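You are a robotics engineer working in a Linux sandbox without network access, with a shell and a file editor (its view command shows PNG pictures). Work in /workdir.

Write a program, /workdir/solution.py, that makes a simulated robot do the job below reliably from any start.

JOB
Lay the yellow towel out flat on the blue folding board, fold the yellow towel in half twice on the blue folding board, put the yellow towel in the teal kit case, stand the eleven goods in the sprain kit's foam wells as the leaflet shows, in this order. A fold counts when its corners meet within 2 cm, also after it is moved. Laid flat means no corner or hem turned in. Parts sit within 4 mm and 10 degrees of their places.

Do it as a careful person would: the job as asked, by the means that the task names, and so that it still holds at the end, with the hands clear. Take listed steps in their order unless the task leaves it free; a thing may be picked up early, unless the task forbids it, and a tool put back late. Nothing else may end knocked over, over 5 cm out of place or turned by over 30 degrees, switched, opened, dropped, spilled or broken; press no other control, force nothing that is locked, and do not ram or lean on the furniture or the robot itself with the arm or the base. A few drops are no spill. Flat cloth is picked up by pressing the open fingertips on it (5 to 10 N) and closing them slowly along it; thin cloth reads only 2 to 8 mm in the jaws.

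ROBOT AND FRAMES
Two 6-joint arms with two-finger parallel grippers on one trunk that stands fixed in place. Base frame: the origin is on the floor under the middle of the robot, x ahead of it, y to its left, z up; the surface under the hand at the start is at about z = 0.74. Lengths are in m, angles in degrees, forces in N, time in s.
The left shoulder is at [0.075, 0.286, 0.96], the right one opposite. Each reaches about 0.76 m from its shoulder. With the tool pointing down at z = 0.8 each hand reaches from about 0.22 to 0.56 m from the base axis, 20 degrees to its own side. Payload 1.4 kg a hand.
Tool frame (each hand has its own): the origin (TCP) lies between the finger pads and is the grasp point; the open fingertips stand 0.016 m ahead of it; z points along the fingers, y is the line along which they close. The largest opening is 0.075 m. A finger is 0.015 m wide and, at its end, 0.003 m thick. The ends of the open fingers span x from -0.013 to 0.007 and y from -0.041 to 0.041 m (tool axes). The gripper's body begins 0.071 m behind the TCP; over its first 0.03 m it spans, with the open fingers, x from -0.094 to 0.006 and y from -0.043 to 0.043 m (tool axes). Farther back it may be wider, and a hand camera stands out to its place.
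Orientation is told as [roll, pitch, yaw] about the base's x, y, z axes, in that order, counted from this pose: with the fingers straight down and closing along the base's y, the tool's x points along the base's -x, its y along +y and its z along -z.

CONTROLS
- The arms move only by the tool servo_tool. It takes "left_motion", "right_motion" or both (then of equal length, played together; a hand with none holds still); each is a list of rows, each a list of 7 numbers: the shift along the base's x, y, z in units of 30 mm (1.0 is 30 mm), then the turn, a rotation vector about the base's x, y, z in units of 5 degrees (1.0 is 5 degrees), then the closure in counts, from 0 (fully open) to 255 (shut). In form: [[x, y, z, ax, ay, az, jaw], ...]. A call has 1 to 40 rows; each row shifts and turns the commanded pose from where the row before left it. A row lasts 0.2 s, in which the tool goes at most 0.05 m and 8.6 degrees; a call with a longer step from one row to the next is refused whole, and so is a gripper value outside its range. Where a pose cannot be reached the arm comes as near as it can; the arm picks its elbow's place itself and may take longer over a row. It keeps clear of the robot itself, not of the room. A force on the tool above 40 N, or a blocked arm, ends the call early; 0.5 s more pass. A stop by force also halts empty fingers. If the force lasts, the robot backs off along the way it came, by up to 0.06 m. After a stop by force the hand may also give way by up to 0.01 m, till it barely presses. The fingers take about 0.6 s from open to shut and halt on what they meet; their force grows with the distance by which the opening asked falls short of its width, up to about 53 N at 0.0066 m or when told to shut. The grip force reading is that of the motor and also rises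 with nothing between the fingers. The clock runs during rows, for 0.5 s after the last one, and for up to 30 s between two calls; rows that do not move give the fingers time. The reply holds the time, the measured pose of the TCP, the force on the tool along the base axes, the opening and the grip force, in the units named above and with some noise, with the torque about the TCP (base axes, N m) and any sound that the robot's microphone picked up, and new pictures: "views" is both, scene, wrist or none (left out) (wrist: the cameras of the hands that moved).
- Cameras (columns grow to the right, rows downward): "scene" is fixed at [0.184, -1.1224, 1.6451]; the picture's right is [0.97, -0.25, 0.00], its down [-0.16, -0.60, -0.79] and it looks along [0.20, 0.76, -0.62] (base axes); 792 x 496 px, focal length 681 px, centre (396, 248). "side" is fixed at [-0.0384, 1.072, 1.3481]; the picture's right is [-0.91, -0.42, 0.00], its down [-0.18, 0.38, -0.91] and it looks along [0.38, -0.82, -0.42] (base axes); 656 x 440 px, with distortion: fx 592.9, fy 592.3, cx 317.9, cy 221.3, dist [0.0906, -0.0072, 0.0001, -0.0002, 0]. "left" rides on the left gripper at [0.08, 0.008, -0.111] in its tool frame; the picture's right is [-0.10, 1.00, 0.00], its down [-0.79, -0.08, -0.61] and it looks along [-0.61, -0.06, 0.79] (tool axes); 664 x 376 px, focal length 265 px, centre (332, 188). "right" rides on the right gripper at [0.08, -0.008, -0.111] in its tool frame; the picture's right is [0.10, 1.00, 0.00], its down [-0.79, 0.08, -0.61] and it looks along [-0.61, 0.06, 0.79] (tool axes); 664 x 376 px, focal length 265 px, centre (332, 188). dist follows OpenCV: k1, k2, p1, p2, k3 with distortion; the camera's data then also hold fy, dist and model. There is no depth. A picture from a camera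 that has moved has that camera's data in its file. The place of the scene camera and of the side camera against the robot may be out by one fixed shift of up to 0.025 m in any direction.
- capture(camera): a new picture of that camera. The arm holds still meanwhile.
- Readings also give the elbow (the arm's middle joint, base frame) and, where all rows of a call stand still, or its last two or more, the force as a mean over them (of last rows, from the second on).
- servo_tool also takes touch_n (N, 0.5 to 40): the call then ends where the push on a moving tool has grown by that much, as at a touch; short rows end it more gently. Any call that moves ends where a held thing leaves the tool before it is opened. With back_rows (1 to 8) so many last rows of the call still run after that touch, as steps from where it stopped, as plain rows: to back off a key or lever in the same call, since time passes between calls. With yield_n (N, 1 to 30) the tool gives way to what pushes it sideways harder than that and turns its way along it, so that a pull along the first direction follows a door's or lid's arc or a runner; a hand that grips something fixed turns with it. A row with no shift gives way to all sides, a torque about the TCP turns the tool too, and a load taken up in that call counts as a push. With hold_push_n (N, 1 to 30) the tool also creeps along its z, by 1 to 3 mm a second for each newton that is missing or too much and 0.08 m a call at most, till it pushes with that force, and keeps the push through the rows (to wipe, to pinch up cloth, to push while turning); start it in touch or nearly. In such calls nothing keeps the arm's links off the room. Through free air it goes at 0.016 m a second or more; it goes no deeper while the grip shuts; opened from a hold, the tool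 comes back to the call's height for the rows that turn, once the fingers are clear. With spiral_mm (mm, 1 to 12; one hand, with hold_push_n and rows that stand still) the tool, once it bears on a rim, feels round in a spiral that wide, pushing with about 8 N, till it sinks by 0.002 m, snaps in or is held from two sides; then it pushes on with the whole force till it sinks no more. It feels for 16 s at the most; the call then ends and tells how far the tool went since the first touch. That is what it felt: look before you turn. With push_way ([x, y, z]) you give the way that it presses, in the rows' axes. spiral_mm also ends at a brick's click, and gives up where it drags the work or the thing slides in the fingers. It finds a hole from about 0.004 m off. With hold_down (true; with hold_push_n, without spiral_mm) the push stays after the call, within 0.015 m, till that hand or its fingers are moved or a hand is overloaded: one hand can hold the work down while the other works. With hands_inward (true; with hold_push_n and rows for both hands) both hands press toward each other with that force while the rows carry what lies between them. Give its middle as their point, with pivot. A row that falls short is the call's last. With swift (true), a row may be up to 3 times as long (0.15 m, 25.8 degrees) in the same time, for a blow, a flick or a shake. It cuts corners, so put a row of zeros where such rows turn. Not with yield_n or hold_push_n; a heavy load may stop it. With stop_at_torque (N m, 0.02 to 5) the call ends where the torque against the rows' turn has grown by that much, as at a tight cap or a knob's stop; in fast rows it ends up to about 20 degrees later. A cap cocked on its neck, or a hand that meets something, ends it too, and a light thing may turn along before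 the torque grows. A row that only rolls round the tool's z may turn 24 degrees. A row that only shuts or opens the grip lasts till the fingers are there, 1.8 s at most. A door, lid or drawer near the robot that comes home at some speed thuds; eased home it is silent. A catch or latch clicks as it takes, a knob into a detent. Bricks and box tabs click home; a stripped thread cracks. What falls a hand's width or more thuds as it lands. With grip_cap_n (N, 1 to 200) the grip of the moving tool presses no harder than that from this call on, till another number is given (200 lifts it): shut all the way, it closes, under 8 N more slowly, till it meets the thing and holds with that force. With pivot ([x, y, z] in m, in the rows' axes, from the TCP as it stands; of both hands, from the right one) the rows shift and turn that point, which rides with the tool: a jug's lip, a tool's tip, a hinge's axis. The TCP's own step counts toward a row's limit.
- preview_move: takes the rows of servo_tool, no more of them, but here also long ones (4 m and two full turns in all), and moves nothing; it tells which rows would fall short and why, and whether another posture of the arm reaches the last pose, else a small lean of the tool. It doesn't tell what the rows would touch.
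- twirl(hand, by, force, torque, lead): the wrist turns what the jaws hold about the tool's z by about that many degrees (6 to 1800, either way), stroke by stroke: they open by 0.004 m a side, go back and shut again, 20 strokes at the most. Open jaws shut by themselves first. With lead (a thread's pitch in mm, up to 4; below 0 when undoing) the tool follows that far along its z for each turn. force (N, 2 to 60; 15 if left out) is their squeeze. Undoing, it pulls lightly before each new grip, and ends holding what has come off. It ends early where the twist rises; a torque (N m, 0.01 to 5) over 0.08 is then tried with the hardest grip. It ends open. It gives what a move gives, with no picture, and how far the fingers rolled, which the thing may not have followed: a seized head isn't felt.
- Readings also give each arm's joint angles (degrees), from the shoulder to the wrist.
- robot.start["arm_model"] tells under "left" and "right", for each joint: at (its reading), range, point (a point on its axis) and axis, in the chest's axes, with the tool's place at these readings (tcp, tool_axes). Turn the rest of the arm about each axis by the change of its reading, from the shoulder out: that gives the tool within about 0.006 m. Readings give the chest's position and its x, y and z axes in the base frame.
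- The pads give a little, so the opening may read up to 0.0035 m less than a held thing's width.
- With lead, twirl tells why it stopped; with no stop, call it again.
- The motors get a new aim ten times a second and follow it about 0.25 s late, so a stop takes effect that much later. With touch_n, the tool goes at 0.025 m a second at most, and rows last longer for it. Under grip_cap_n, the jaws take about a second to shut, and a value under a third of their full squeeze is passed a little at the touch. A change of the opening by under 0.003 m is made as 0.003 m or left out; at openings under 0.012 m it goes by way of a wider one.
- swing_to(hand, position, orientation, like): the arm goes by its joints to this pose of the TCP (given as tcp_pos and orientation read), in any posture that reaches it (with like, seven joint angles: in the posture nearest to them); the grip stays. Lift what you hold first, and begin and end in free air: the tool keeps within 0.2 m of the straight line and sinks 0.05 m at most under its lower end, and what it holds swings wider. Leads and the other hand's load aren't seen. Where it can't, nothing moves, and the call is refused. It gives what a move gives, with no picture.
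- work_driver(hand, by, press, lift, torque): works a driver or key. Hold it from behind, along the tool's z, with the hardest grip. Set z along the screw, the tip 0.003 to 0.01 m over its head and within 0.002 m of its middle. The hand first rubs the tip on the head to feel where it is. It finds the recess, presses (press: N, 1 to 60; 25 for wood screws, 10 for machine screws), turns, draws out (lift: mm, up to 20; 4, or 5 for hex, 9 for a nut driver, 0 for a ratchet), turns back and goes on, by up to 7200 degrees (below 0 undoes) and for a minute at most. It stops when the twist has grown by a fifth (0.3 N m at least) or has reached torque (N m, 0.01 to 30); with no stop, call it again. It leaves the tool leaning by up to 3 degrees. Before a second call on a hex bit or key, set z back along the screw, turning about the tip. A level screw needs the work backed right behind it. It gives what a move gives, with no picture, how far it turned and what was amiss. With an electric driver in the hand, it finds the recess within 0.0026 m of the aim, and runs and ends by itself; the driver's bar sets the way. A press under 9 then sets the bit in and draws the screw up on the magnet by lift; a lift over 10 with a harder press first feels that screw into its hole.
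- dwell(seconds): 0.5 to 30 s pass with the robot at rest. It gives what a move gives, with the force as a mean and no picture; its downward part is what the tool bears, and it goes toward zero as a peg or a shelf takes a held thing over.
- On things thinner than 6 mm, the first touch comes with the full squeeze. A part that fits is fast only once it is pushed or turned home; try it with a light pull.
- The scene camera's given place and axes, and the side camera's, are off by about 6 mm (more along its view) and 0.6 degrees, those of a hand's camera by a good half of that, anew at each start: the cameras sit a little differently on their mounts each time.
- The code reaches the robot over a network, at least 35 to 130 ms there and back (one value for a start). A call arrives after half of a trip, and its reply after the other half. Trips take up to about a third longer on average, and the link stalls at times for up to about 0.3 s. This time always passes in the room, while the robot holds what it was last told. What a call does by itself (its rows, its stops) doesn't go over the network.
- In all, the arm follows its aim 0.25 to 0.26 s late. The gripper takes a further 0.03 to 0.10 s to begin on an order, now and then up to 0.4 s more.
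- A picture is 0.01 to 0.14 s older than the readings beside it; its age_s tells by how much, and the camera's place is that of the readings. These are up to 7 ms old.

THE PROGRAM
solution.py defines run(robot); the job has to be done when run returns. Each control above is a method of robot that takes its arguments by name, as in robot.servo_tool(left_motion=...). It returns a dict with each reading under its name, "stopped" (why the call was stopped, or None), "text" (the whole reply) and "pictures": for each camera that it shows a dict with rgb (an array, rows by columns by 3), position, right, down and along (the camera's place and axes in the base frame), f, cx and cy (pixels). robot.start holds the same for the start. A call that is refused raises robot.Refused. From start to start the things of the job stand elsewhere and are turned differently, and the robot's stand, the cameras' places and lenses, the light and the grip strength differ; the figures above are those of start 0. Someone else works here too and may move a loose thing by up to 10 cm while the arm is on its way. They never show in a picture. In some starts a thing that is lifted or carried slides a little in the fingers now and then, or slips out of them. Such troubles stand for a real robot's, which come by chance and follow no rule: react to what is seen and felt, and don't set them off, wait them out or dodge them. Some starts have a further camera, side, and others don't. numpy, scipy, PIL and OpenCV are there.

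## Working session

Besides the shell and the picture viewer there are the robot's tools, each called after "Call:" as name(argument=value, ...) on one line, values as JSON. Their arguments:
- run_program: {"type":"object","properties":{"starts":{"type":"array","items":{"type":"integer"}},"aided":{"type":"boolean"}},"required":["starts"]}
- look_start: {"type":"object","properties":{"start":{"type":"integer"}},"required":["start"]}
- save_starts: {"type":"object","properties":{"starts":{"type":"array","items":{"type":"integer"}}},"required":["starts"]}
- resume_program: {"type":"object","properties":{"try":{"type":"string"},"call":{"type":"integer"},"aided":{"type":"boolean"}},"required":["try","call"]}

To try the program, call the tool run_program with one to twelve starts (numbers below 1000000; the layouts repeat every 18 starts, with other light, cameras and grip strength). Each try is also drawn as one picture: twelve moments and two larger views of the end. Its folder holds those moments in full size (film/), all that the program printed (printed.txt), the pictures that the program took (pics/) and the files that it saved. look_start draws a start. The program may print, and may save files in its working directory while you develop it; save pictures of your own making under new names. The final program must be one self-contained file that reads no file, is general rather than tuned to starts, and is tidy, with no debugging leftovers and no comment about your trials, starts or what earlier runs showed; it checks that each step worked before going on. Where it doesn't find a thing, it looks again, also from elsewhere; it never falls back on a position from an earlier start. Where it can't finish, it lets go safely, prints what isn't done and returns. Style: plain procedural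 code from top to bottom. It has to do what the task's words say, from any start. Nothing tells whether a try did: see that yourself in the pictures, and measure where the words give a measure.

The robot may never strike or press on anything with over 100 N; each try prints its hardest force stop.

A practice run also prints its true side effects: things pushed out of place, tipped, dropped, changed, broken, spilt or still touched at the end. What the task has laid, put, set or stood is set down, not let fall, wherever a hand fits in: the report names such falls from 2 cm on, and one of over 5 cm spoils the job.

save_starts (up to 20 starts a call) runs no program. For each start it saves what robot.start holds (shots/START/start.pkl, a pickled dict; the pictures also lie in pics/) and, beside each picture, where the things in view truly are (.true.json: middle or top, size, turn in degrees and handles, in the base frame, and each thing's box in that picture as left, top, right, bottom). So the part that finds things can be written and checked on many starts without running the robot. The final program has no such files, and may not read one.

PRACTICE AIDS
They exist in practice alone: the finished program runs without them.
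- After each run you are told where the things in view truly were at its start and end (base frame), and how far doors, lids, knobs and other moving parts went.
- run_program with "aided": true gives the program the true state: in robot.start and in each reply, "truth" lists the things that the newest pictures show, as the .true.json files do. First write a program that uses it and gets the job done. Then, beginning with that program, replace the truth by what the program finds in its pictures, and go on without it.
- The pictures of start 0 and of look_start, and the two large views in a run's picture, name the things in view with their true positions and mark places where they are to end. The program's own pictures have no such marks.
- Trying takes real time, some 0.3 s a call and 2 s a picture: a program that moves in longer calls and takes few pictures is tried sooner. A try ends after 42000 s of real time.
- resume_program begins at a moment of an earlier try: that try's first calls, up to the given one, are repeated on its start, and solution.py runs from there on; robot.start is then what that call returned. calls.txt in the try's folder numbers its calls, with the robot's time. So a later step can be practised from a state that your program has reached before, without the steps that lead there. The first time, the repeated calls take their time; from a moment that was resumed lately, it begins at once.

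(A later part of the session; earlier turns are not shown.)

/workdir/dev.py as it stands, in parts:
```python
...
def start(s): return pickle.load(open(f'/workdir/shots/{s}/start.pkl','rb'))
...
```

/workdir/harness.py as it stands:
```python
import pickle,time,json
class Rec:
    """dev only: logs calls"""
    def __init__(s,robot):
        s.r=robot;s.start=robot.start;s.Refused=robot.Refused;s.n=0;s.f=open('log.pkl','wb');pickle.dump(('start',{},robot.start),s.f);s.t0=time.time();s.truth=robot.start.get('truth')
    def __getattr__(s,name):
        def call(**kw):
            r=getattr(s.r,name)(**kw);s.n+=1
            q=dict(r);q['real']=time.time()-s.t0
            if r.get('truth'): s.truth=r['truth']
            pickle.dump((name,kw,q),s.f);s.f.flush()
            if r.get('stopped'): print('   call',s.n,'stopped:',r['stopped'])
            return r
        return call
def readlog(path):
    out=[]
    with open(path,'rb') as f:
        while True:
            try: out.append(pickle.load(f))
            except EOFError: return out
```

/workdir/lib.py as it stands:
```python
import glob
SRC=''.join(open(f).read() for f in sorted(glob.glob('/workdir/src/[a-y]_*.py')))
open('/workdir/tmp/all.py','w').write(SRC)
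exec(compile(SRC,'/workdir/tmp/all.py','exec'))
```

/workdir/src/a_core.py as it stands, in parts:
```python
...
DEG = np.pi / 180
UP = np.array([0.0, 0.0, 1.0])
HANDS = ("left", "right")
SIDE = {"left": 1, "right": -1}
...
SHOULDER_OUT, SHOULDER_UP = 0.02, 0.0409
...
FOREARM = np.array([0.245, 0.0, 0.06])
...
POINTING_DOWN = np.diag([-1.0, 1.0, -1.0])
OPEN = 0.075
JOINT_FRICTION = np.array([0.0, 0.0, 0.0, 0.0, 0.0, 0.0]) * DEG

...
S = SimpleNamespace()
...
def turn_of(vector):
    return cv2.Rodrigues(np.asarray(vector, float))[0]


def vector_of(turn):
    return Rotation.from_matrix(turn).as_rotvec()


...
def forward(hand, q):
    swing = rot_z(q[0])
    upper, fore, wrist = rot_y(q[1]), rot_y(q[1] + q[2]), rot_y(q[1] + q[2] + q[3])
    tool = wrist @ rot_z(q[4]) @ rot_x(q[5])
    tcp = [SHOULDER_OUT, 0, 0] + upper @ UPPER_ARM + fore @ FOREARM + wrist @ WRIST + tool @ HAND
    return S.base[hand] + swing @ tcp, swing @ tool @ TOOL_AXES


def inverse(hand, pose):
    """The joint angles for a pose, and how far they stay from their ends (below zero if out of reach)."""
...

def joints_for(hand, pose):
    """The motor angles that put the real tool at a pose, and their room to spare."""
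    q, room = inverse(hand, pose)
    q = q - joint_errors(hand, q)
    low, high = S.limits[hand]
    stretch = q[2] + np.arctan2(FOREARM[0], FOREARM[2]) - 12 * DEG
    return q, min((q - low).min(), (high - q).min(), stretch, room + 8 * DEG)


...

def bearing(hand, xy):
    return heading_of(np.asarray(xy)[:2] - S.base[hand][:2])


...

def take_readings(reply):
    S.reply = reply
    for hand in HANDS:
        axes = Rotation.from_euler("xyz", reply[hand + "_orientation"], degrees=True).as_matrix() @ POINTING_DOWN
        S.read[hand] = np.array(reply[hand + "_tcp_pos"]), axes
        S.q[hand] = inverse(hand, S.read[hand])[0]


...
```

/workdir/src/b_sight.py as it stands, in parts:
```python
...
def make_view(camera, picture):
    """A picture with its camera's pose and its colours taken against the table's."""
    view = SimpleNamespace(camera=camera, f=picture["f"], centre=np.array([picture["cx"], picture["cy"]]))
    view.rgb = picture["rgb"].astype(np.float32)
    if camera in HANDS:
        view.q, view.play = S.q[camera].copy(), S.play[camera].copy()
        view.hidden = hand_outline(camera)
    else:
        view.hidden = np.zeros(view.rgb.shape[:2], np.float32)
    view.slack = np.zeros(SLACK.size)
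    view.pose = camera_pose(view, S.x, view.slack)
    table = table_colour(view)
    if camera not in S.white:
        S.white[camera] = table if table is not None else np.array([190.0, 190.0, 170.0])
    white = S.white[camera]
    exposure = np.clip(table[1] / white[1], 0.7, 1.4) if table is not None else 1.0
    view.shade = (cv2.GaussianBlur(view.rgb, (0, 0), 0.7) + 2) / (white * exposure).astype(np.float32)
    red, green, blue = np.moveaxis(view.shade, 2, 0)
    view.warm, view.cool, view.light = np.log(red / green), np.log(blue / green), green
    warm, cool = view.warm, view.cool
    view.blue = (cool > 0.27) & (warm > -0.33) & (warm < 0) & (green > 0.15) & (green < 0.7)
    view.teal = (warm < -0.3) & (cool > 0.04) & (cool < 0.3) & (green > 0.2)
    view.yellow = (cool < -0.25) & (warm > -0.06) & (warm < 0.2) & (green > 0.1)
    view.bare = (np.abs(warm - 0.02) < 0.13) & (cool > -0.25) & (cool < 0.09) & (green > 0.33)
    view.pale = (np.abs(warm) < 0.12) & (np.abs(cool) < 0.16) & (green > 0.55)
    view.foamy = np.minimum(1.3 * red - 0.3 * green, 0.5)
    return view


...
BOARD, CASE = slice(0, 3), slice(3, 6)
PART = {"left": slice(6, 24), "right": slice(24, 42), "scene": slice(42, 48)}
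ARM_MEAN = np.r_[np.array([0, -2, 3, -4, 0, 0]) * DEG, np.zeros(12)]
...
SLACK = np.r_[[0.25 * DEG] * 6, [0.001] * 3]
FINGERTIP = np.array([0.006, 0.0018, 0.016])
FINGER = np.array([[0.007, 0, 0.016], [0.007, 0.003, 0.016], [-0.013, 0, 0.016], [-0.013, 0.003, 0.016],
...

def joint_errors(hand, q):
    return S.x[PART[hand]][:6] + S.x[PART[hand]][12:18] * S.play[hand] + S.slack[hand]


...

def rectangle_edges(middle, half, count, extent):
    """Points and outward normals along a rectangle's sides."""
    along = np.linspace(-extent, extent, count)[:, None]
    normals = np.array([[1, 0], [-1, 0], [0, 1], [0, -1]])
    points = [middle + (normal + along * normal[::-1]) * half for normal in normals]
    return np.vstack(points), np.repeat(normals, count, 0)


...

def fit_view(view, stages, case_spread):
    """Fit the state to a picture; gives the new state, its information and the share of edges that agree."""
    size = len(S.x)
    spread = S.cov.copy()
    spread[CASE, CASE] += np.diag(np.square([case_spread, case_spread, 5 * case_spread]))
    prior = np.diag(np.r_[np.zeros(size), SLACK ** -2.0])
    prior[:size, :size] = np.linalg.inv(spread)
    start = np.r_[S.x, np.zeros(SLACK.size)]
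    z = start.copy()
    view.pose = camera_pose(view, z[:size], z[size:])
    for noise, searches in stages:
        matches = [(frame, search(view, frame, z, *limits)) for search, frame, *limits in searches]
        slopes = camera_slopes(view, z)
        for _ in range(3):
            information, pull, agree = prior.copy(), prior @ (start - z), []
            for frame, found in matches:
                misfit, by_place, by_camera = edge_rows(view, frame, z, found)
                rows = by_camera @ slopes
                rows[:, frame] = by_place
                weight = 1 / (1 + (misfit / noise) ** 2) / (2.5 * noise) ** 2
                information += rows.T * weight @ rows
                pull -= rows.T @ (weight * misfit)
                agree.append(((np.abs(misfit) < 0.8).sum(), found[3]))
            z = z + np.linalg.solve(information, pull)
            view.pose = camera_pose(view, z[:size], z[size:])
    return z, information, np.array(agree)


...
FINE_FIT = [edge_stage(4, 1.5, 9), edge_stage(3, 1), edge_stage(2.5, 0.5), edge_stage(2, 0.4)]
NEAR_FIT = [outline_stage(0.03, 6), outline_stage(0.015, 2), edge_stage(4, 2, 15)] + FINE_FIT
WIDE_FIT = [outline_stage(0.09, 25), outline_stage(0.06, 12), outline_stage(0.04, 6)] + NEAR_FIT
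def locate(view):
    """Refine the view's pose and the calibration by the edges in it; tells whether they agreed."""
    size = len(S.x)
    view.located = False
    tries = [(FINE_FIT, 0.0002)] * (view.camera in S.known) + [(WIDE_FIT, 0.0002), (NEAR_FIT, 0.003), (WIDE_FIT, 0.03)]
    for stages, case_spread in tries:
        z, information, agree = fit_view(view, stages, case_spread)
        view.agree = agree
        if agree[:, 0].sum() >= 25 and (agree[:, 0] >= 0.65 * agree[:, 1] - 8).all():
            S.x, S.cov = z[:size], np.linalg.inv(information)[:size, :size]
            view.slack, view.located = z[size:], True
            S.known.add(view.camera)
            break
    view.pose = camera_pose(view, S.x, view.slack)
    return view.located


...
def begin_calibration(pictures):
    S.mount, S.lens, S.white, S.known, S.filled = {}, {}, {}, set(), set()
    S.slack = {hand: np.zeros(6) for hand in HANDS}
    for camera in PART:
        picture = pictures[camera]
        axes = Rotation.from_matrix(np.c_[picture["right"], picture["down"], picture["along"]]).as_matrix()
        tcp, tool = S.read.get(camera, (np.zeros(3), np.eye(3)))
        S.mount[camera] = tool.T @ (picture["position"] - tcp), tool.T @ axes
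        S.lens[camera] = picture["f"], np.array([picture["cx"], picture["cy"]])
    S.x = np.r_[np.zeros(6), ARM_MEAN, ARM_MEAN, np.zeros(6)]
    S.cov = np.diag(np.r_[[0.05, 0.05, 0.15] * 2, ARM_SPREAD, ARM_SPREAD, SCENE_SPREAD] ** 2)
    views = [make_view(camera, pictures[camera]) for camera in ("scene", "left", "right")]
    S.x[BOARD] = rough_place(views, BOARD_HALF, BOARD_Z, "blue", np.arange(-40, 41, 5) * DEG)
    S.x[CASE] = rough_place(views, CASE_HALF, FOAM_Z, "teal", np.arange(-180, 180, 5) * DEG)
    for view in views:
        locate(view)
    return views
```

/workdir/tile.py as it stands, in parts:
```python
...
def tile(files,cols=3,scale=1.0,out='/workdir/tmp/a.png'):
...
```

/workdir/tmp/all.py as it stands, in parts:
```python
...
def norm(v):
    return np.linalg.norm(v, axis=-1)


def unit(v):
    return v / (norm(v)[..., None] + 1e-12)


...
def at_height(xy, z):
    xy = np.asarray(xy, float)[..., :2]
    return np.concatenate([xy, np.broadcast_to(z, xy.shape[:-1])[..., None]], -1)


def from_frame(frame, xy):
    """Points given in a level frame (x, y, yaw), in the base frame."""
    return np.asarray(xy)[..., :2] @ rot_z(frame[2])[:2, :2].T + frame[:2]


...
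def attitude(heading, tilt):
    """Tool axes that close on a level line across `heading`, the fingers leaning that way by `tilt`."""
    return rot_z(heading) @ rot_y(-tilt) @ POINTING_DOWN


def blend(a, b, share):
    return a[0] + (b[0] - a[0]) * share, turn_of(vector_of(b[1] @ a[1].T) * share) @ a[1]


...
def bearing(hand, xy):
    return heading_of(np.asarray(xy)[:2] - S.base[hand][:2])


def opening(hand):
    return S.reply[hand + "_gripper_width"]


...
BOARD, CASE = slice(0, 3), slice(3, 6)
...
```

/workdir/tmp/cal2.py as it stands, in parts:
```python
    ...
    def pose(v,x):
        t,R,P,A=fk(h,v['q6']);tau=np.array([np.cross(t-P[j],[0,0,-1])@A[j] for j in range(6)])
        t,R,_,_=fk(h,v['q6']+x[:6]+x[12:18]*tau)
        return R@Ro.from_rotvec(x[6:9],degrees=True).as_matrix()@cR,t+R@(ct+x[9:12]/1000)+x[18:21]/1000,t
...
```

View /workdir/tmp/a.png

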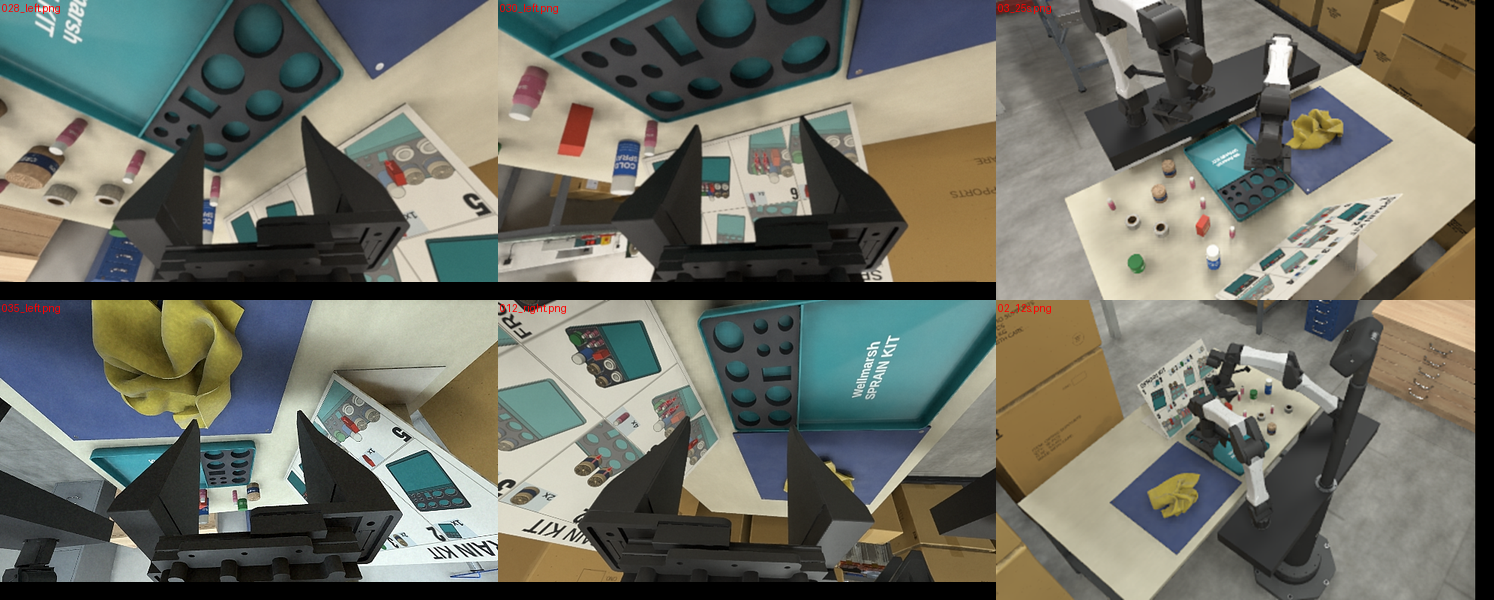

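```bash
cd /workdir
python3 - <<'EOF'
import re
s=open('src/a_core.py').read()
s=s.replace("JOINT_FRICTION = np.array([0.0, 0.0, 0.0, 0.0, 0.0, 0.0]) * DEG","JOINT_FRICTION = np.array([0.3, 1.35, 1.1, 1.3, 1.0, 1.4]) * DEG\nHOME = np.array([0, 15, 0, 72, 0, 0]) * DEG")
a=s.index("def joints_for");b=s.index("def bearing")
s=s[:a]+'''def jacobian(hand, q, point=(0, 0, 0)):
    """How a point that rides with the tool moves with each joint."""
    poses = [forward(hand, q + nudge) for nudge in np.vstack([np.zeros(6), 1e-6 * np.eye(6)])]
    places = np.array([tcp + axes @ point for tcp, axes in poses])
    return (places[1:] - places[0]).T / 1e-6


def joints_for(hand, pose):
    """The motor angles that put the real tool at a pose, and their room to spare."""
    part = S.x[PART[hand]]
    q, room = inverse(hand, (pose[0] - part[SHIFT], pose[1]))
    q = q - joint_errors(part, q, S.play[hand]) - S.slack[hand]
    low, high = S.limits[hand]
    stretch = q[2] + np.arctan2(FOREARM[0], FOREARM[2]) - 12 * DEG
    return q, min((q - low).min(), (high - q).min(), stretch, room + 8 * DEG)


def tool_pose(hand):
    return real_pose(hand, S.x[PART[hand]], S.q[hand], S.play[hand], S.slack[hand])


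'''+s[b:]
a=s.index("def take_readings")
s=s[:a]+'''def read_pose(reply, hand):
    turn = Rotation.from_euler("xyz", reply[hand + "_orientation"], degrees=True).as_matrix()
    return np.array(reply[hand + "_tcp_pos"]), turn @ POINTING_DOWN


def take_readings(reply):
    S.reply = reply
    S.q = {hand: inverse(hand, read_pose(reply, hand))[0] for hand in HANDS}


def set_up(robot):
    S.__dict__.clear()
    S.robot, S.base, S.limits, S.play, S.jaw, S.aim, S.friction, S.doubt = robot, {}, {}, {}, {}, {}, {}, {}
    for hand in HANDS:
        model = robot.start["arm_model"][hand]
        S.base[hand] = np.round(robot.start["chest position"], 3) + model["point"][0] + SHOULDER_UP * UP
        ends = (np.delete(model["range"], 2, 0).T - [0, 0, 90, 0, 90, 0]) * DEG
        S.limits[hand] = np.sort(ends * [-SIDE[hand], 1, 1, 1, SIDE[hand], -SIDE[hand]], 0)
        S.play[hand], S.jaw[hand], S.aim[hand] = np.zeros(6), OPEN, read_pose(robot.start, hand)
        S.friction[hand] = JOINT_FRICTION.copy()
        S.doubt[hand] = np.eye(2) * (0.3 * JOINT_FRICTION[:, None, None]) ** 2
    take_readings(robot.start)
'''
open('src/a_core.py','w').write(s)

s=open('src/b_sight.py').read()
a=s.index('PART = {');b=s.index('FINGERTIP =')
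s=s[:a]+'''PART = {"left": slice(6, 28), "right": slice(28, 50), "scene": slice(50, 56)}
OFFSET, BACKLASH, DROOP, SHIFT = slice(0, 6), slice(6, 12), 12, slice(13, 16)
MOUNT_TURN, MOUNT_SHIFT = slice(16, 19), slice(19, 22)
ARM_MEAN = np.r_[np.zeros(6), np.array([-0.05, -0.05, 0, -0.2, -0.15, -0.25, 0.6]) * DEG, np.zeros(9)]
ARM_SPREAD = np.r_[np.array([0.7, 0.7, 0.7, 3.5, 2.5, 4, 0.1, 0.1, 0.15, 0.2, 0.2, 0.2, 0.5]) * DEG,
                   [0.005] * 3, [0.45 * DEG] * 3, [0.004] * 3]
SCENE_SPREAD = np.r_[[0.7 * DEG] * 3, [0.016] * 3]
SLACK = np.r_[np.array([0.1, 0.12, 0.15, 0.25, 0.25, 0.25]) * DEG, [0.0007] * 3]
'''+s[b:]
a=s.index('def joint_errors');b=s.index('def rectangle_edges')
s=s[:a]+'''def joint_errors(part, q, play):
    errors = part[OFFSET] + part[BACKLASH] * play
    errors[3] += part[DROOP] * np.cos(q[1:4].sum())
    return errors


def real_pose(hand, part, q, play, slack):
    tcp, axes = forward(hand, q + joint_errors(part, q, play) + slack)
    return tcp + part[SHIFT], axes


def camera_mount(hand, x):
    part = x[PART[hand]]
    return S.mount[hand][0] + part[MOUNT_SHIFT], turn_of(part[MOUNT_TURN]) @ S.mount[hand][1]


def camera_pose(view, x, slack):
    part = x[PART[view.camera]]
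    if view.camera not in HANDS:
        place, axes = S.mount[view.camera]
        return place + part[3:], turn_of(part[:3]) @ axes
    tcp, axes = real_pose(view.camera, part, view.q, view.play, slack[:6])
    place, turn = camera_mount(view.camera, x)
    return tcp + axes @ place + slack[6:], axes @ turn


def given_pose(picture):
    axes = Rotation.from_matrix(np.c_[picture["right"], picture["down"], picture["along"]]).as_matrix()
    return np.array(picture["position"]), axes


'''+s[b:]
s=s.replace('''        view.q, view.play = S.q[camera].copy(), S.play[camera].copy()
''','''        place, axes = given_pose(picture)
        axes = axes @ S.mount[camera][1].T
        view.q, view.play = inverse(camera, (place - axes @ S.mount[camera][0], axes))[0], S.play[camera].copy()
''')
s=s.replace('def fit_view(view, stages, case_spread):','def fit_view(view, stages, case_spread, looseness):')
s=s.replace('prior = np.diag(np.r_[np.zeros(size), SLACK ** -2.0])','prior = np.diag(np.r_[np.zeros(size), (SLACK * looseness) ** -2.0])')
s=s.replace('    return z, information, np.array(agree)','    return z, information, np.array(agree), (z - start) @ prior @ (z - start)')
a=s.index('    tries = [(FINE_FIT');b=s.index('            S.x, S.cov = z[:size]')
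s=s[:a]+'''    tries = [(FINE_FIT, 0.0002, 1)] * (view.camera in S.known)
    tries += [(WIDE_FIT, 0.0002, 1), (NEAR_FIT, 0.003, 1), (WIDE_FIT, 0.03, 1), (WIDE_FIT, 0.0002, 12)]
    for stages, case_spread, looseness in tries:
        z, information, agree, surprise = fit_view(view, stages, case_spread, looseness)
        view.agree, view.how = agree, (len(stages), case_spread, looseness, round(surprise))
        if agree[:, 0].sum() >= 25 and (agree[:, 0] >= 0.65 * agree[:, 1] - 8).all() and surprise < 45:
'''+s[b:]
a=s.index('    for camera in PART:\n');b=s.index('    views = [make_view(camera')
s=s[:a]+'''    for camera in PART:
        picture = pictures[camera]
        place, axes = given_pose(picture)
        tcp, tool = read_pose(S.reply, camera) if camera in HANDS else (np.zeros(3), np.eye(3))
        S.mount[camera] = tool.T @ (place - tcp), tool.T @ axes
        S.lens[camera] = picture["f"], np.array([picture["cx"], picture["cy"]])
    S.x = np.r_[np.zeros(6), ARM_MEAN, ARM_MEAN, np.zeros(6)]
    root = np.diag(np.r_[[0.05, 0.05, 0.15] * 2, ARM_SPREAD, ARM_SPREAD, SCENE_SPREAD])
    for hand in HANDS:
        root[PART[hand], PART[hand]][SHIFT, OFFSET] = -jacobian(hand, HOME) * ARM_SPREAD[OFFSET]
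    S.cov = root @ root.T
'''+s[b:]
open('src/b_sight.py','w').write(s)
EOF
cat > tmp/cal7.py <<'EOF'
import sys;sys.path.insert(0,'/workdir')
import lib as L
from lib import *
from harness import *
np.set_printoptions(precision=1,suppress=True,linewidth=200)
class R: pass
for s in (0,3,8,10):
    log=readlog(f'/workdir/runs/003_start{s}/log.pkl')
    r=R();r.start=log[0][2];set_up(r);T=r.start['truth']
    c=[t for t in T if 'case' in t['name'] and 'centre' in t][0];b=[t for t in T if 'board' in t['name']][0]
    V=begin_calibration(r.start['pictures']);print([(v.located,v.how) for v in V])
    for n,(name,kw,rep) in enumerate(log):
        if name=='servo_tool':
            q0=dict(S.q);take_readings(rep)
            if 'hold_push_n' in kw: print('touch',tool_pose('left')[0]*1000);break
            for h in HANDS: S.play[h]=np.clip(S.play[h]+(S.q[h]-q0[h])/(.3*DEG),-1,1)
        if name=='capture' and kw['camera'] in HANDS:
            h=kw['camera'];v=make_view(h,rep['pictures'][h]);p0=v.pose;locate(v)
            print(s,n,h[0],int(v.located),v.how,v.agree.ravel(),'inno',(v.pose[0]-p0[0])*1000,vector_of(v.pose[1]@p0[1].T)/DEG)
    for h in HANDS: p=S.x[PART[h]];print(h,p[:13]/DEG,p[SHIFT]*1000,p[MOUNT_TURN]/DEG,p[MOUNT_SHIFT]*1000)
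    print('err',(S.x[:6]-np.r_[b['top'][:2],0,c['centre'][:2],(c['yaw']+90)*DEG])*[1000,1000,1/DEG,1000,1000,1/DEG])
EOF
time python3 tmp/cal7.py
```

```text
[(True, (10, 0.0002, 1, 2)), (True, (10, 0.0002, 1, 3)), (True, (10, 0.0002, 1, 5))]
0 2 r 1 (4, 0.0002, 1, 7) [ 70  70  21  21 163 178] inno [ 3.   2.2 -3.4] [-0.7  0.3 -0.3]
0 4 r 1 (4, 0.0002, 1, 4) [ 45  45  29  31 212 220] inno [ 1.9 -1.1  0.1] [-0.9  0.   0.1]
0 6 r 1 (4, 0.0002, 1, 1) [ 22  22  20  24 207 215] inno [-0.5 -0.8 -0.6] [-0.1  0.3  0.2]
0 8 r 1 (4, 0.0002, 1, 5) [ 31  31  16  16 112 115] inno [ 3.4 -0.5 -0.5] [-0.5  0.2  0.4]
0 10 r 1 (4, 0.0002, 1, 31) [ 52  53  17  17 174 199] inno [ 2.7 -1.4  6.4] [-0.1 -1.8 -0.3]
0 12 r 1 (4, 0.0002, 1, 2) [ 50  50  21  26 205 212] inno [-0.4 -0.2 -1.3] [-0.4  0.1  0.1]
0 14 r 1 (4, 0.0002, 1, 2) [ 28  28  21  29 148 153] inno [ 0.2 -0.1 -1. ] [-0.4  0.1 -0. ]
0 16 r 1 (4, 0.0002, 1, 1) [ 76  76  23  23 157 182] inno [-0.7 -0.2 -0.1] [-0.1  0.1 -0.3]
0 18 l 1 (4, 0.0002, 1, 1) [ 64  64  33  33 106 116] inno [-0.4 -1.1 -0.2] [ 0.2  0.1 -0.1]
0 20 l 1 (4, 0.0002, 1, 1) [73 73 26 28 72 80] inno [ 1.1 -0.7 -0.5] [-0.   0.1  0.2]
0 22 l 1 (4, 0.0002, 1, 2) [49 49 10 10 67 85] inno [-0.7  0.6 -0.9] [-0.2  0.1 -0. ]
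0 24 l 1 (4, 0.0002, 1, 2) [  0   0  22  24 161 165] inno [-0.   3.  -0.6] [ 0.2 -0.1  0.1]
0 26 l 1 (4, 0.0002, 1, 1) [  9   9  14  21 124 126] inno [0.2 0.3 0.4] [-0.1  0.   0.1]
0 28 l 1 (4, 0.0002, 1, 2) [34 34  0  0 12 21] inno [-0.4  0.2  1.6] [ 0.1 -0.3  0. ]
0 30 l 1 (7, 0.003, 1, 43) [ 21  38  30  30 188 203] inno [5.4 0.4 4. ] [-1.1 -2.4  0.2]
0 32 l 1 (4, 0.0002, 1, 5) [ 58  62  24  24 200 220] inno [ 0.3 -0.3  0.7] [-0.2 -0.2 -0.2]
0 35 l 1 (4, 0.0002, 1, 8) [26 26 14 14 37 46] inno [-2.3  0.5 -0.6] [ 0.5  0.7 -0.1]
touch [488.7  26.4 763.2]
left [ 0.1 -0.2  0.6 -4.9  0.2 -0.1 -0.1 -0.   0.1 -0.3 -0.2 -0.3  0.6] [-18.1  -2.4   2.1] [-0.6  0.2 -0.1] [-1.3  3.4 -4.3]
right [-0.5  0.2 -0.5 -4.4  0.9  4.6 -0.1 -0.1  0.1 -0.4 -0.1 -0.2  0.7] [-22.2  -0.3   1. ] [ 0.5 -0.3  0.2] [-0.9 -3.1  5.8]
err [ 0.5 -1.4  0.3  1.  -0.7  0.5]
[(True, (10, 0.0002, 1, 1)), (True, (10, 0.0002, 1, 2)), (True, (10, 0.0002, 1, 3))]
3 2 r 1 (4, 0.0002, 1, 1) [ 22  22   0   0 176 185] inno [ 1.8 -0.8  0.2] [-0.3 -0.   0.2]
3 4 r 1 (4, 0.0002, 1, 7) [ 46  47  13  16 184 209] inno [ 4.7  0.7 -2.8] [-0.6 -0.1  0.4]
3 6 r 1 (4, 0.0002, 1, 7) [ 22  22  16  17 195 202] inno [ 3.   0.6 -1.5] [-0.9  0.1  0.5]
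3 8 r 1 (4, 0.0002, 1, 3) [38 38  7  8 80 80] inno [ 2.2 -0.6 -1.4] [-0.2 -0.2  0.2]
3 10 r 1 (4, 0.0002, 1, 3) [  0   0  15  17 177 201] inno [-0.6 -2.1  0.1] [-0.2  0.  -0.4]
3 12 r 1 (4, 0.0002, 1, 3) [42 42 14 14 96 96] inno [-0.2 -1.3 -1.1] [-0.5  0.  -0.2]
3 14 r 1 (4, 0.0002, 1, 4) [ 10  10  16  18 114 116] inno [ 1.4 -0.9 -0.9] [-0.6 -0.2  0. ]
3 16 r 1 (4, 0.0002, 1, 2) [ 53  53   9   9 179 188] inno [-0.6  0.5 -0.2] [ 0.2 -0.1  0. ]
3 18 l 1 (4, 0.0002, 1, 1) [ 39  39  25  25 207 218] inno [ 0.1  0.1 -0.4] [-0.1 -0.2 -0.2]
3 20 l 1 (4, 0.0002, 1, 4) [ 41  41  13  13 100 105] inno [ 1.6 -2.  -1.1] [-0.6  0.3  0.3]
3 22 l 1 (4, 0.0002, 1, 1) [36 36  9  9 48 49] inno [-0.5 -0.7  1.3] [-0.2  0.3 -0.1]
3 24 l 1 (4, 0.0002, 1, 2) [ 12  14  23  23 187 190] inno [ 2.3  0.6 -1.3] [ 0.4 -0.2 -0.2]
3 26 l 1 (4, 0.0002, 1, 2) [ 18  18  19  19 209 213] inno [-0.5  1.6 -0.9] [ 0.6  0.3 -0.1]
3 28 l 1 (4, 0.0002, 1, 2) [ 19  19  21  21 119 135] inno [0.6 0.3 0.9] [ 0.3 -0.4  0.1]
3 30 l 1 (4, 0.0002, 1, 4) [15 18 16 16 13 16] inno [ 0.6 -0.5 -0.7] [-0.3 -0.4  0.3]
3 32 l 1 (4, 0.0002, 1, 5) [ 50  50  19  19 179 189] inno [-0.7 -0.6  0.1] [-0.6 -0.1 -0.1]
3 35 l 1 (4, 0.0002, 1, 1) [ 16  16   7   7 133 137] inno [ 0.2 -0.6  0.4] [-0.1  0.   0.2]
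touch [393.  197.  765.1]
left [ 0.2 -0.1 -0.4  0.9 -0.8  1.5 -0.  -0.  -0.  -0.3 -0.3 -0.3  0.9] [ 1.9  1.1 -0.8] [-0.3 -0.3 -0.1] [-0.   3.4 -1.4]
right [-0.7  0.8 -0.8 -0.6  0.2 -7.2 -0.  -0.  -0.  -0.2 -0.1 -0.3  0.7] [-5.5  7.8  2.1] [ 0.3 -0.4 -0. ] [ 0.3 -3.   3. ]
err [0.7 0.2 0.  1.6 0.7 0.2]
[(True, (10, 0.0002, 1, 1)), (True, (10, 0.0002, 1, 6)), (True, (10, 0.0002, 1, 1))]
8 2 r 1 (4, 0.0002, 1, 3) [ 20  20  11  11 147 167] inno [1.3 2.6 1.4] [-0.5 -0.3  0. ]
8 4 r 1 (4, 0.0002, 1, 4) [ 25  25  16  21 179 196] inno [ 2.8 -0.4  0.6] [-0.7  0.1  0.1]
8 6 r 1 (4, 0.0002, 1, 4) [ 20  20  15  17 191 209] inno [ 5.3 -0.6 -0.3] [-0.5  0.  -0. ]
8 8 r 1 (4, 0.0002, 1, 1) [36 36 13 13 87 88] inno [-0.4 -0.4 -0.6] [-0.2 -0.1  0.2]
8 10 r 1 (4, 0.0002, 1, 2) [ 14  14  11  11 197 215] inno [-0.7 -1.6  0.4] [-0.4 -0.2  0.1]
8 12 r 1 (4, 0.0002, 1, 2) [ 32  32  16  19 165 175] inno [ 0.4 -0.8 -0.4] [-0.3 -0.1 -0.3]
8 14 r 1 (4, 0.0002, 1, 1) [ 19  19  19  21 149 152] inno [0.6 0.6 0.1] [ 0.  -0.2  0. ]
8 16 r 1 (4, 0.0002, 1, 1) [ 22  22  13  13 164 169] inno [-0.8 -0.5  0.2] [-0.2  0.   0. ]
8 18 l 1 (4, 0.0002, 1, 1) [58 58 16 16 71 80] inno [0.4 0.1 0.1] [-0.1  0.3 -0.3]
8 20 l 1 (4, 0.0002, 1, 1) [55 55 11 11 10 16] inno [ 0.6 -0.3 -0.7] [-0.3  0.1  0.3]
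8 22 l 1 (4, 0.0002, 1, 1) [ 48  48  13  13 114 132] inno [ 0.1 -1.1  0.6] [-0.3  0.   0.1]
8 24 l 1 (10, 0.0002, 12, 5) [ 10  11  23  23 167 182] inno [-13.2  13.  -19.6] [ 4.7  4.5 -0. ]
8 26 l 1 (10, 0.0002, 12, 3) [ 14  14  21  23 193 200] inno [ 15.9 -14.6  14.4] [-2.2 -2.2 -0.1]
8 28 l 1 (4, 0.0002, 1, 5) [ 25  25   4   4  95 116] inno [-0.2  1.9  1. ] [ 0.7 -0.  -0.1]
8 30 l 1 (4, 0.0002, 1, 2) [29 29  7 15 78 97] inno [-1.4 -0.6 -0.8] [-0.   0.1  0.3]
8 32 l 1 (4, 0.0002, 1, 2) [ 55  55  32  32 184 220] inno [0.3 0.4 0.3] [-0.2 -0.4  0.1]
8 35 l 1 (4, 0.0002, 1, 1) [19 19  5  5  8 18] inno [0.2 1.  0.4] [ 0.2 -0.   0.1]
touch [344.3 126.4 762.4]
left [-0.6 -0.2  0.2  3.4  3.1  2.8 -0.1 -0.  -0.  -0.1 -0.1 -0.2  0.4] [13.6 -7.4 -2.7] [0. 0. 0.] [0.9 0.5 0.1]
right [-0.1  0.5 -0.3  0.5 -0.6  1.6 -0.1 -0.  -0.  -0.3 -0.1 -0.1  0.6] [ 1.5 -0.5  1.2] [ 0.2 -0.3 -0. ] [-5.9  2.2  0.6]
err [-0.5 -1.4  0.1  1.1 -0.7  0.4]
[(False, (10, 0.0002, 12, 1)), (True, (10, 0.0002, 1, 1)), (True, (10, 0.0002, 1, 3))]
10 2 r 1 (4, 0.0002, 1, 3) [ 42  42  13  13 122 126] inno [-1.2  1.8  0.5] [-0.7 -0.3 -0.1]
10 4 r 1 (4, 0.0002, 1, 2) [ 32  32  19  19 194 200] inno [-1.3  0.3 -2.1] [-0.3  0.   0. ]
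10 6 r 1 (4, 0.0002, 1, 3) [ 22  22  20  23 152 155] inno [ 2.   2.1 -1.8] [-0.2 -0.3 -0.2]
10 8 r 1 (4, 0.0002, 1, 2) [ 37  37  12  16 136 141] inno [ 0.5 -0.  -1.3] [-0.4  0.2  0.3]
10 10 r 1 (10, 0.0002, 12, 2) [ 61  61  25  27 206 216] inno [ 5.3  1.8 15.3] [ 1.  -3.7 -0.2]
10 12 r 1 (4, 0.0002, 1, 6) [ 34  34  20  21 175 182] inno [-0.8 -1.9 -1.7] [-0.8  0.2 -0.2]
10 14 r 1 (4, 0.0002, 1, 1) [ 25  25  17  20 173 175] inno [-0.9  0.6  0.2] [-0.1 -0.1  0.1]
10 16 r 1 (4, 0.0002, 1, 1) [ 70  70  14  14 140 151] inno [-0.8 -0.2 -0.2] [ 0.1 -0.3 -0.2]
10 18 l 1 (4, 0.0002, 1, 0) [ 41  41  23  23 189 213] inno [-0.   0.3 -0.1] [-0.2 -0.  -0.2]
10 20 l 1 (4, 0.0002, 1, 3) [67 67 27 27  0  0] inno [ 2.7 -3.  -0.9] [-0.1 -0.2  0.1]
10 22 l 1 (4, 0.0002, 1, 1) [43 43  8  8 58 71] inno [ 0.4  1.9 -0.4] [-0.2 -0.  -0.3]
10 24 l 1 (4, 0.0002, 1, 3) [ 10  10  23  25 182 192] inno [ 2.   1.3 -1.3] [ 0.6  0.1 -0.3]
10 26 l 1 (4, 0.0002, 1, 2) [ 22  22  15  21 204 215] inno [ 0.9  0.5 -1.9] [ 0.3  0.3 -0. ]
10 28 l 1 (4, 0.0002, 1, 2) [ 24  24  20  20 123 147] inno [-0.6 -0.1  1.3] [ 0.3 -0.1 -0.1]
10 30 l 1 (4, 0.0002, 1, 2) [43 43 21 21 39 49] inno [-0.1 -1.6 -0.8] [-0.2  0.   0.1]
10 32 l 1 (4, 0.0002, 1, 3) [ 64  64  24  24 199 220] inno [-0.4 -0.2  0.6] [-0.3 -0.3 -0.2]
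10 35 l 1 (4, 0.0002, 1, 2) [13 13  5  5 82 83] inno [-0.  -0.4  0.2] [-0.2  0.1  0.3]
touch [438.1 247.  762.7]
left [ 0.4  0.1 -0.3  0.6 -0.9 -2.4 -0.1 -0.  -0.  -0.2 -0.2 -0.3  0.7] [ 2.7  1.3 -1.9] [-0.1 -0.  -0.1] [-6.4  0.9  2.6]
right [-0.1  0.4 -0.5 -1.5 -0.3 -5.4 -0.1 -0.1  0.1 -0.3 -0.2 -0.2  0.7] [-10.1   6.9   1.8] [ 0.2 -0.5 -0.2] [3.2 3.1 2.6]
err [ 2.5 -1.2 -0.1  2.3 -0.8 -0.3]
real	0m7.555s
user	0m7.590s
sys	0m0.124s
```

```bash
cd /workdir && cat > src/c_move.py <<'EOF'


# ------------------------------------------------------------------------------------------------ motion
# The joints stick, so each one is aimed ahead of its goal by its friction. A small filter for each joint
# keeps track of that friction and of where the motors are aimed.

def jaw_count(width):
    return float(np.clip(255 * (1 - width / OPEN), 0, 255))


def rows_for(hand, path, widths):
    """Rows that lead the motors along a path of joint angles, and each joint's last way of turning."""
    q, friction, rows = S.q[hand], S.friction[hand], []
    play = np.clip((inverse(hand, S.aim[hand])[0] - q) / friction, -1, 1)
    beyond = inverse(hand, S.aim[hand])[0] - q - play * friction
    for goal, width in zip(path, widths):
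        play = np.clip(play + (goal - q) / (0.02 * JOINT_FRICTION), -1, 1)
        beyond = beyond * (goal == q)
        q, last, S.aim[hand] = goal, S.aim[hand], forward(hand, goal + friction * play + beyond)
        turn = vector_of(S.aim[hand][1] @ last[1].T)
        rows.append([*(S.aim[hand][0] - last[0]) / 0.03, *turn / (5 * DEG), jaw_count(width)])
    return np.array(rows), np.where(np.abs(play) == 1, play, 0) * (np.ptp([S.q[hand], *path], axis=0) > 0)


def learn_friction(hand, ways, travel):
    aim = inverse(hand, S.aim[hand])[0]
    for j in np.flatnonzero(ways):
        change = min(travel[j] / (15 * DEG), 1) + 0.02
        doubt = S.doubt[hand][j] + np.diag([1, 0.3]) * change * (0.2 * JOINT_FRICTION[j]) ** 2
        slope = np.array([1, ways[j]])
        gain = doubt @ slope / (slope @ doubt @ slope + (0.03 * JOINT_FRICTION[j]) ** 2)
        surprise = aim[j] - S.q[hand][j] - ways[j] * S.friction[hand][j]
        friction = np.clip(S.friction[hand][j] + gain[1] * surprise, 0.3 * JOINT_FRICTION[j], 2 * JOINT_FRICTION[j])
        aim[j] -= (gain.sum() if ways[j] > 0 else gain[0] - gain[1]) * surprise
        aim[j] += ways[j] * (friction - S.friction[hand][j])
        S.friction[hand][j], S.doubt[hand][j] = friction, doubt - np.outer(gain, slope @ doubt)
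        S.play[hand][j] = ways[j]
    S.aim[hand] = forward(hand, aim)


def forget_aim(hand):
    """After a touch or a stop the motors' aim is known only roughly."""
    S.aim[hand] = forward(hand, S.q[hand] + S.friction[hand] * S.play[hand])
    S.doubt[hand][:, 0, 0] += (3 * DEG) ** 2


def split_rows(rows):
    """The same motion, with every row that is too long for one step cut into parts."""
    sizes = np.max([np.maximum(norm(r[:, :3]) / 1.6, norm(r[:, 3:6]) / 1.65) for r in rows.values()], 0)
    parts = np.maximum(np.ceil(sizes), 1).astype(int)
    return {hand: np.repeat(r / np.c_[np.tile(parts[:, None], 6), np.ones(len(r))], parts, 0)
            for hand, r in rows.items()}


def send(rows, **options):
    """Play rows for one hand or both; tells whether they ran to their end."""
    rows = split_rows(rows)
    for first in range(0, len(next(iter(rows.values()))), 40):
        motions = {hand + "_motion": r[first:first + 40].tolist() for hand, r in rows.items()}
        take_readings(S.robot.servo_tool(**motions, **options))
        if S.reply["stopped"] or "out of reach" in S.reply["text"]:
            return False
    return True


def follow(paths, widths=None, **options):
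    """Move one hand or both along paths of joint angles, with the openings that go with them."""
    rows, ways, before = {}, {}, S.q
    for hand, path in paths.items():
        width = np.broadcast_to(S.jaw[hand] if widths is None else widths[hand], len(path))
        rows[hand], ways[hand] = rows_for(hand, path, width)
        S.jaw[hand] = width[-1]
    done = send(rows, **options)
    for hand in paths:
        if done and "hold_push_n" not in options:
            learn_friction(hand, ways[hand], np.abs(S.q[hand] - before[hand]))
        else:
            S.play[hand] = np.where(ways[hand], ways[hand], S.play[hand])
            forget_aim(hand)
    return done


def shares_of(length, stride, ease):
    """How far along a way each row ends; the last rows get shorter when easing out."""
    last = [step for step in (0.002, 0.006, 0.015) if ease and step < stride]
    while sum(last) >= length and last:
        last.pop()
    count = int(np.ceil((length - sum(last)) / stride + 1e-9))
    return np.cumsum([(length - sum(last)) / count + 1e-9] * count + last[::-1]) / (length + 1e-9 * count)


def way_between(a, b):
    return max(norm(b[0] - a[0]), 0.3 * norm(vector_of(b[1] @ a[1].T)))


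def glide(plans, stride=0.03, widths=None, **options):
    """Move one hand or both in straight lines through their poses, `stride` at most in each row."""
    now = {hand: tool_pose(hand) for hand in plans}
    paths = {hand: [] for hand in plans}
    legs = list(zip(*plans.values()))
    for poses, leg_stride in zip(legs, np.broadcast_to(stride, len(legs))):
        length = max(way_between(now[hand], pose) for hand, pose in zip(plans, poses))
        for hand, pose in zip(plans, poses):
            shares = shares_of(length, leg_stride, poses is legs[-1])
            paths[hand] += [joints_for(hand, blend(now[hand], pose, share))[0] for share in shares]
            now[hand] = pose
    return follow(paths, widths, **options)


def swing(poses, widths=None):
    """Move one hand or both through free air, each joint evenly."""
    goals = {hand: joints_for(hand, pose)[0] for hand, pose in poses.items()}
    length = max(max(way_between(tool_pose(hand), poses[hand]), 0.25 * np.abs(q - S.q[hand]).max())
                 for hand, q in goals.items())
    shares = shares_of(length, 0.04, True)[:, None]
    return follow({hand: S.q[hand] + (q - S.q[hand]) * shares for hand, q in goals.items()}, widths)


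def settle(hand, pose, point=(0, 0, 0), within=0.0005, tries=5):
    """Bring the tool to rest at a pose close by, with a point that rides with it as exactly as can be."""
    for _ in range(tries):
        tcp, axes = tool_pose(hand)
        miss = pose[0] + pose[1] @ point - tcp - axes @ point
        step = joints_for(hand, pose)[0] - S.q[hand]
        if norm(vector_of(pose[1] @ axes.T)) < 0.8 * DEG:
            if norm(miss * [1, 1, 0.5]) < within:
                return True
            slopes = jacobian(hand, S.q[hand], point)[:, :3]
            step = np.r_[np.linalg.solve(slopes.T @ slopes + 1e-4 * np.eye(3), slopes.T @ miss), 0, 0, 0]
        follow({hand: [S.q[hand] + step * (np.abs(step) > [3e-4, 3e-4, 3e-4, 3e-3, 3e-3, 3e-3])] * 2})
    return False


def work_jaws(widths, **options):
    """Change the openings row by row while the hands stay where they are."""
    return follow({hand: [S.q[hand]] * len(widths[hand]) for hand in widths}, widths, **options)


def look(camera):
    view = make_view(camera, S.robot.capture(camera=camera)["pictures"][camera])
    locate(view)
    if camera in HANDS:
        S.q = {**S.q, camera: view.q}
        S.slack[camera] = view.slack[:6]
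    return view


def viewpoint(hand, target, heading, tilt, distance, pixel=(332, 90)):
    """The pose from which a hand's camera sees a point at a given place in its picture."""
    axes = attitude(heading, tilt)
    place, turn = camera_mount(hand, S.x)
    ray = unit(at_height((np.array(pixel) - S.lens[hand][1]) / S.lens[hand][0], 1.0))
    return target - axes @ (place + turn @ ray * distance), axes
EOF
cat > solution.py <<'EOF'
import sys,os;sys.path.insert(0,'/workdir')
from lib import *
from harness import *
np.set_printoptions(precision=2,suppress=True,linewidth=200)
F=open('dev.txt','w')
def P(*a): print(*a,file=F,flush=True)
def pose_at(hand,xyz,dyaw=0,tilt=0):
    for t in np.arange(tilt,75,5):
        p=(np.array(xyz,float),attitude(bearing(hand,xyz)+dyaw*DEG,t*DEG))
        if joints_for(hand,p)[1]>4*DEG: return p
    raise Exception(f'no reach {hand} {xyz}')
def err(h,g):
    t=tool_pose(h);return np.r_[(t[0]-g[0])*1000,vector_of(t[1]@g[1].T)/DEG]
def lk(h):
    q=S.q[h];v=make_view(h,S.robot.capture(camera=h)['pictures'][h]);p0=camera_pose(v,S.x,0*v.slack);locate(v);S.q={**S.q,h:v.q};S.slack[h]=v.slack[:6]
    P('  look',S.robot.n,int(v.located),v.how,'moved %.2f'%(norm(forward(h,q)[0]-forward(h,v.q)[0])*1000),'inno',(v.pose[0]-p0[0])*1000,vector_of(v.pose[1]@p0[1].T)/DEG,'q',(v.q/DEG).round(0));return v
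def motion(robot):
    h='right';K=from_frame(S.x[CASE],[.1,0]);rng=np.random.default_rng(1)
    swing({h:pose_at(h,(.36,-.25,1.0),20,0)});lk(h)
    for i in range(7):
        g=pose_at(h,(*K+rng.uniform(-.05,.04,2),.86),rng.uniform(-30,30),rng.uniform(15,40))
        swing({h:g});P('swing',err(h,g));lk(h)
        for k in range(2):
            n=robot.n;settle(h,g,within=.0003,tries=6);P(' settle',robot.n-n,err(h,g),S.friction[h]/DEG)
            g=(g[0]+at_height(rng.normal(0,.002,2),0.),g[1])
        lk(h);g=tool_pose(h)
        for k in range(3):
            g=(g[0]-[0,0,.008],g[1]);glide({h:[g]},.003);P('  down',err(h,g))
        lk(h)
        g=(g[0]+[0,0,.06],g[1]);glide({h:[g]});P('  up',err(h,g))
    for xyz in((.35,-.3,.95),(.36,-.3,.97)):
        t=S.reply['clock'];o=[0,-10,5];take_readings(robot.swing_to(hand=h,position=list(xyz),orientation=o));P('swing_to',S.reply['clock']-t,(np.array(S.reply[h+'_tcp_pos'])-xyz)*1000,S.reply[h+'_orientation'])
    P(S.reply['text'])
def outlier(robot):
    h='left';B=S.x[BOARD][:2]
    for p in(((*B+[-.05,-.05],1.0),0,0),((*B+[-.05,.08],.98),-50,0),((*B+[-.1,-.1],.88),-30,0)):
        swing({h:pose_at(h,*p)});lk(h)
    for p in(((*B+[.1,0],.87),-70,0),((*B+[-.1,-.1],.88),-30,0)):
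        swing({h:pose_at(h,*p)})
        for k in range(5): lk(h);work_jaws({h:[OPEN]})
def gripper(robot):
    h='right';swing({h:pose_at(h,(.36,-.25,1.0),20,0)});lk(h)
    K=from_frame(S.x[CASE],[.1,0])
    for p,y,t in [((*K+[-.04,-.02],.92),0,0),((*K+[.0,0],.86),-30,20),((*K+[-.03,-.1],.88),50,10)]: swing({h:pose_at(h,p,y,t)});lk(h)
    swing({h:pose_at(h,(.36,-.25,1.0),20,0)})
    for p,y,t in [((*K+[-.05,.15],.95),0,0),((*K+[-.05,.06],.88),30,20),((*K+[-.1,.2],.95),-40,10)]: swing({'left':pose_at('left',p,y,t)});lk('left')
    swing({'left':pose_at('left',(.3,.3,1.),0,0)})
    V=[]
    for hd,w in((0,OPEN),(0,.02),(45,.045),(90,.045),(90,OPEN),(90,0.)):
        g=(np.array([.3,-.12,.92]),attitude(hd*DEG,0));swing({h:g},{h:w});work_jaws({h:[w]*2})
        for tilt in (50,) if V else (50,30):
            vp=viewpoint('left',g[0]+[0.0,0,.06],-80*DEG,tilt*DEG,.33,(332,75));P(joints_for('left',vp)[1]/DEG,vp[0])
            swing({'left':vp});work_jaws({'left':[OPEN]*3});v=lk('left');V.append((v.rgb.astype(np.uint8),v.pose,v.f,v.centre,tool_pose(h),opening(h),camera_mount(h,S.x)))
    pickle.dump(V,open('grip.pkl','wb'))
def run(robot):
    robot=Rec(robot);set_up(robot);begin_calibration(robot.start['pictures'])
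    s=int(os.getcwd().split('start')[-1])
    {0:outlier,8:gripper,3:motion,10:motion}[s](robot)
EOF
python3 -c "import lib"
```

```text
(no output)
```

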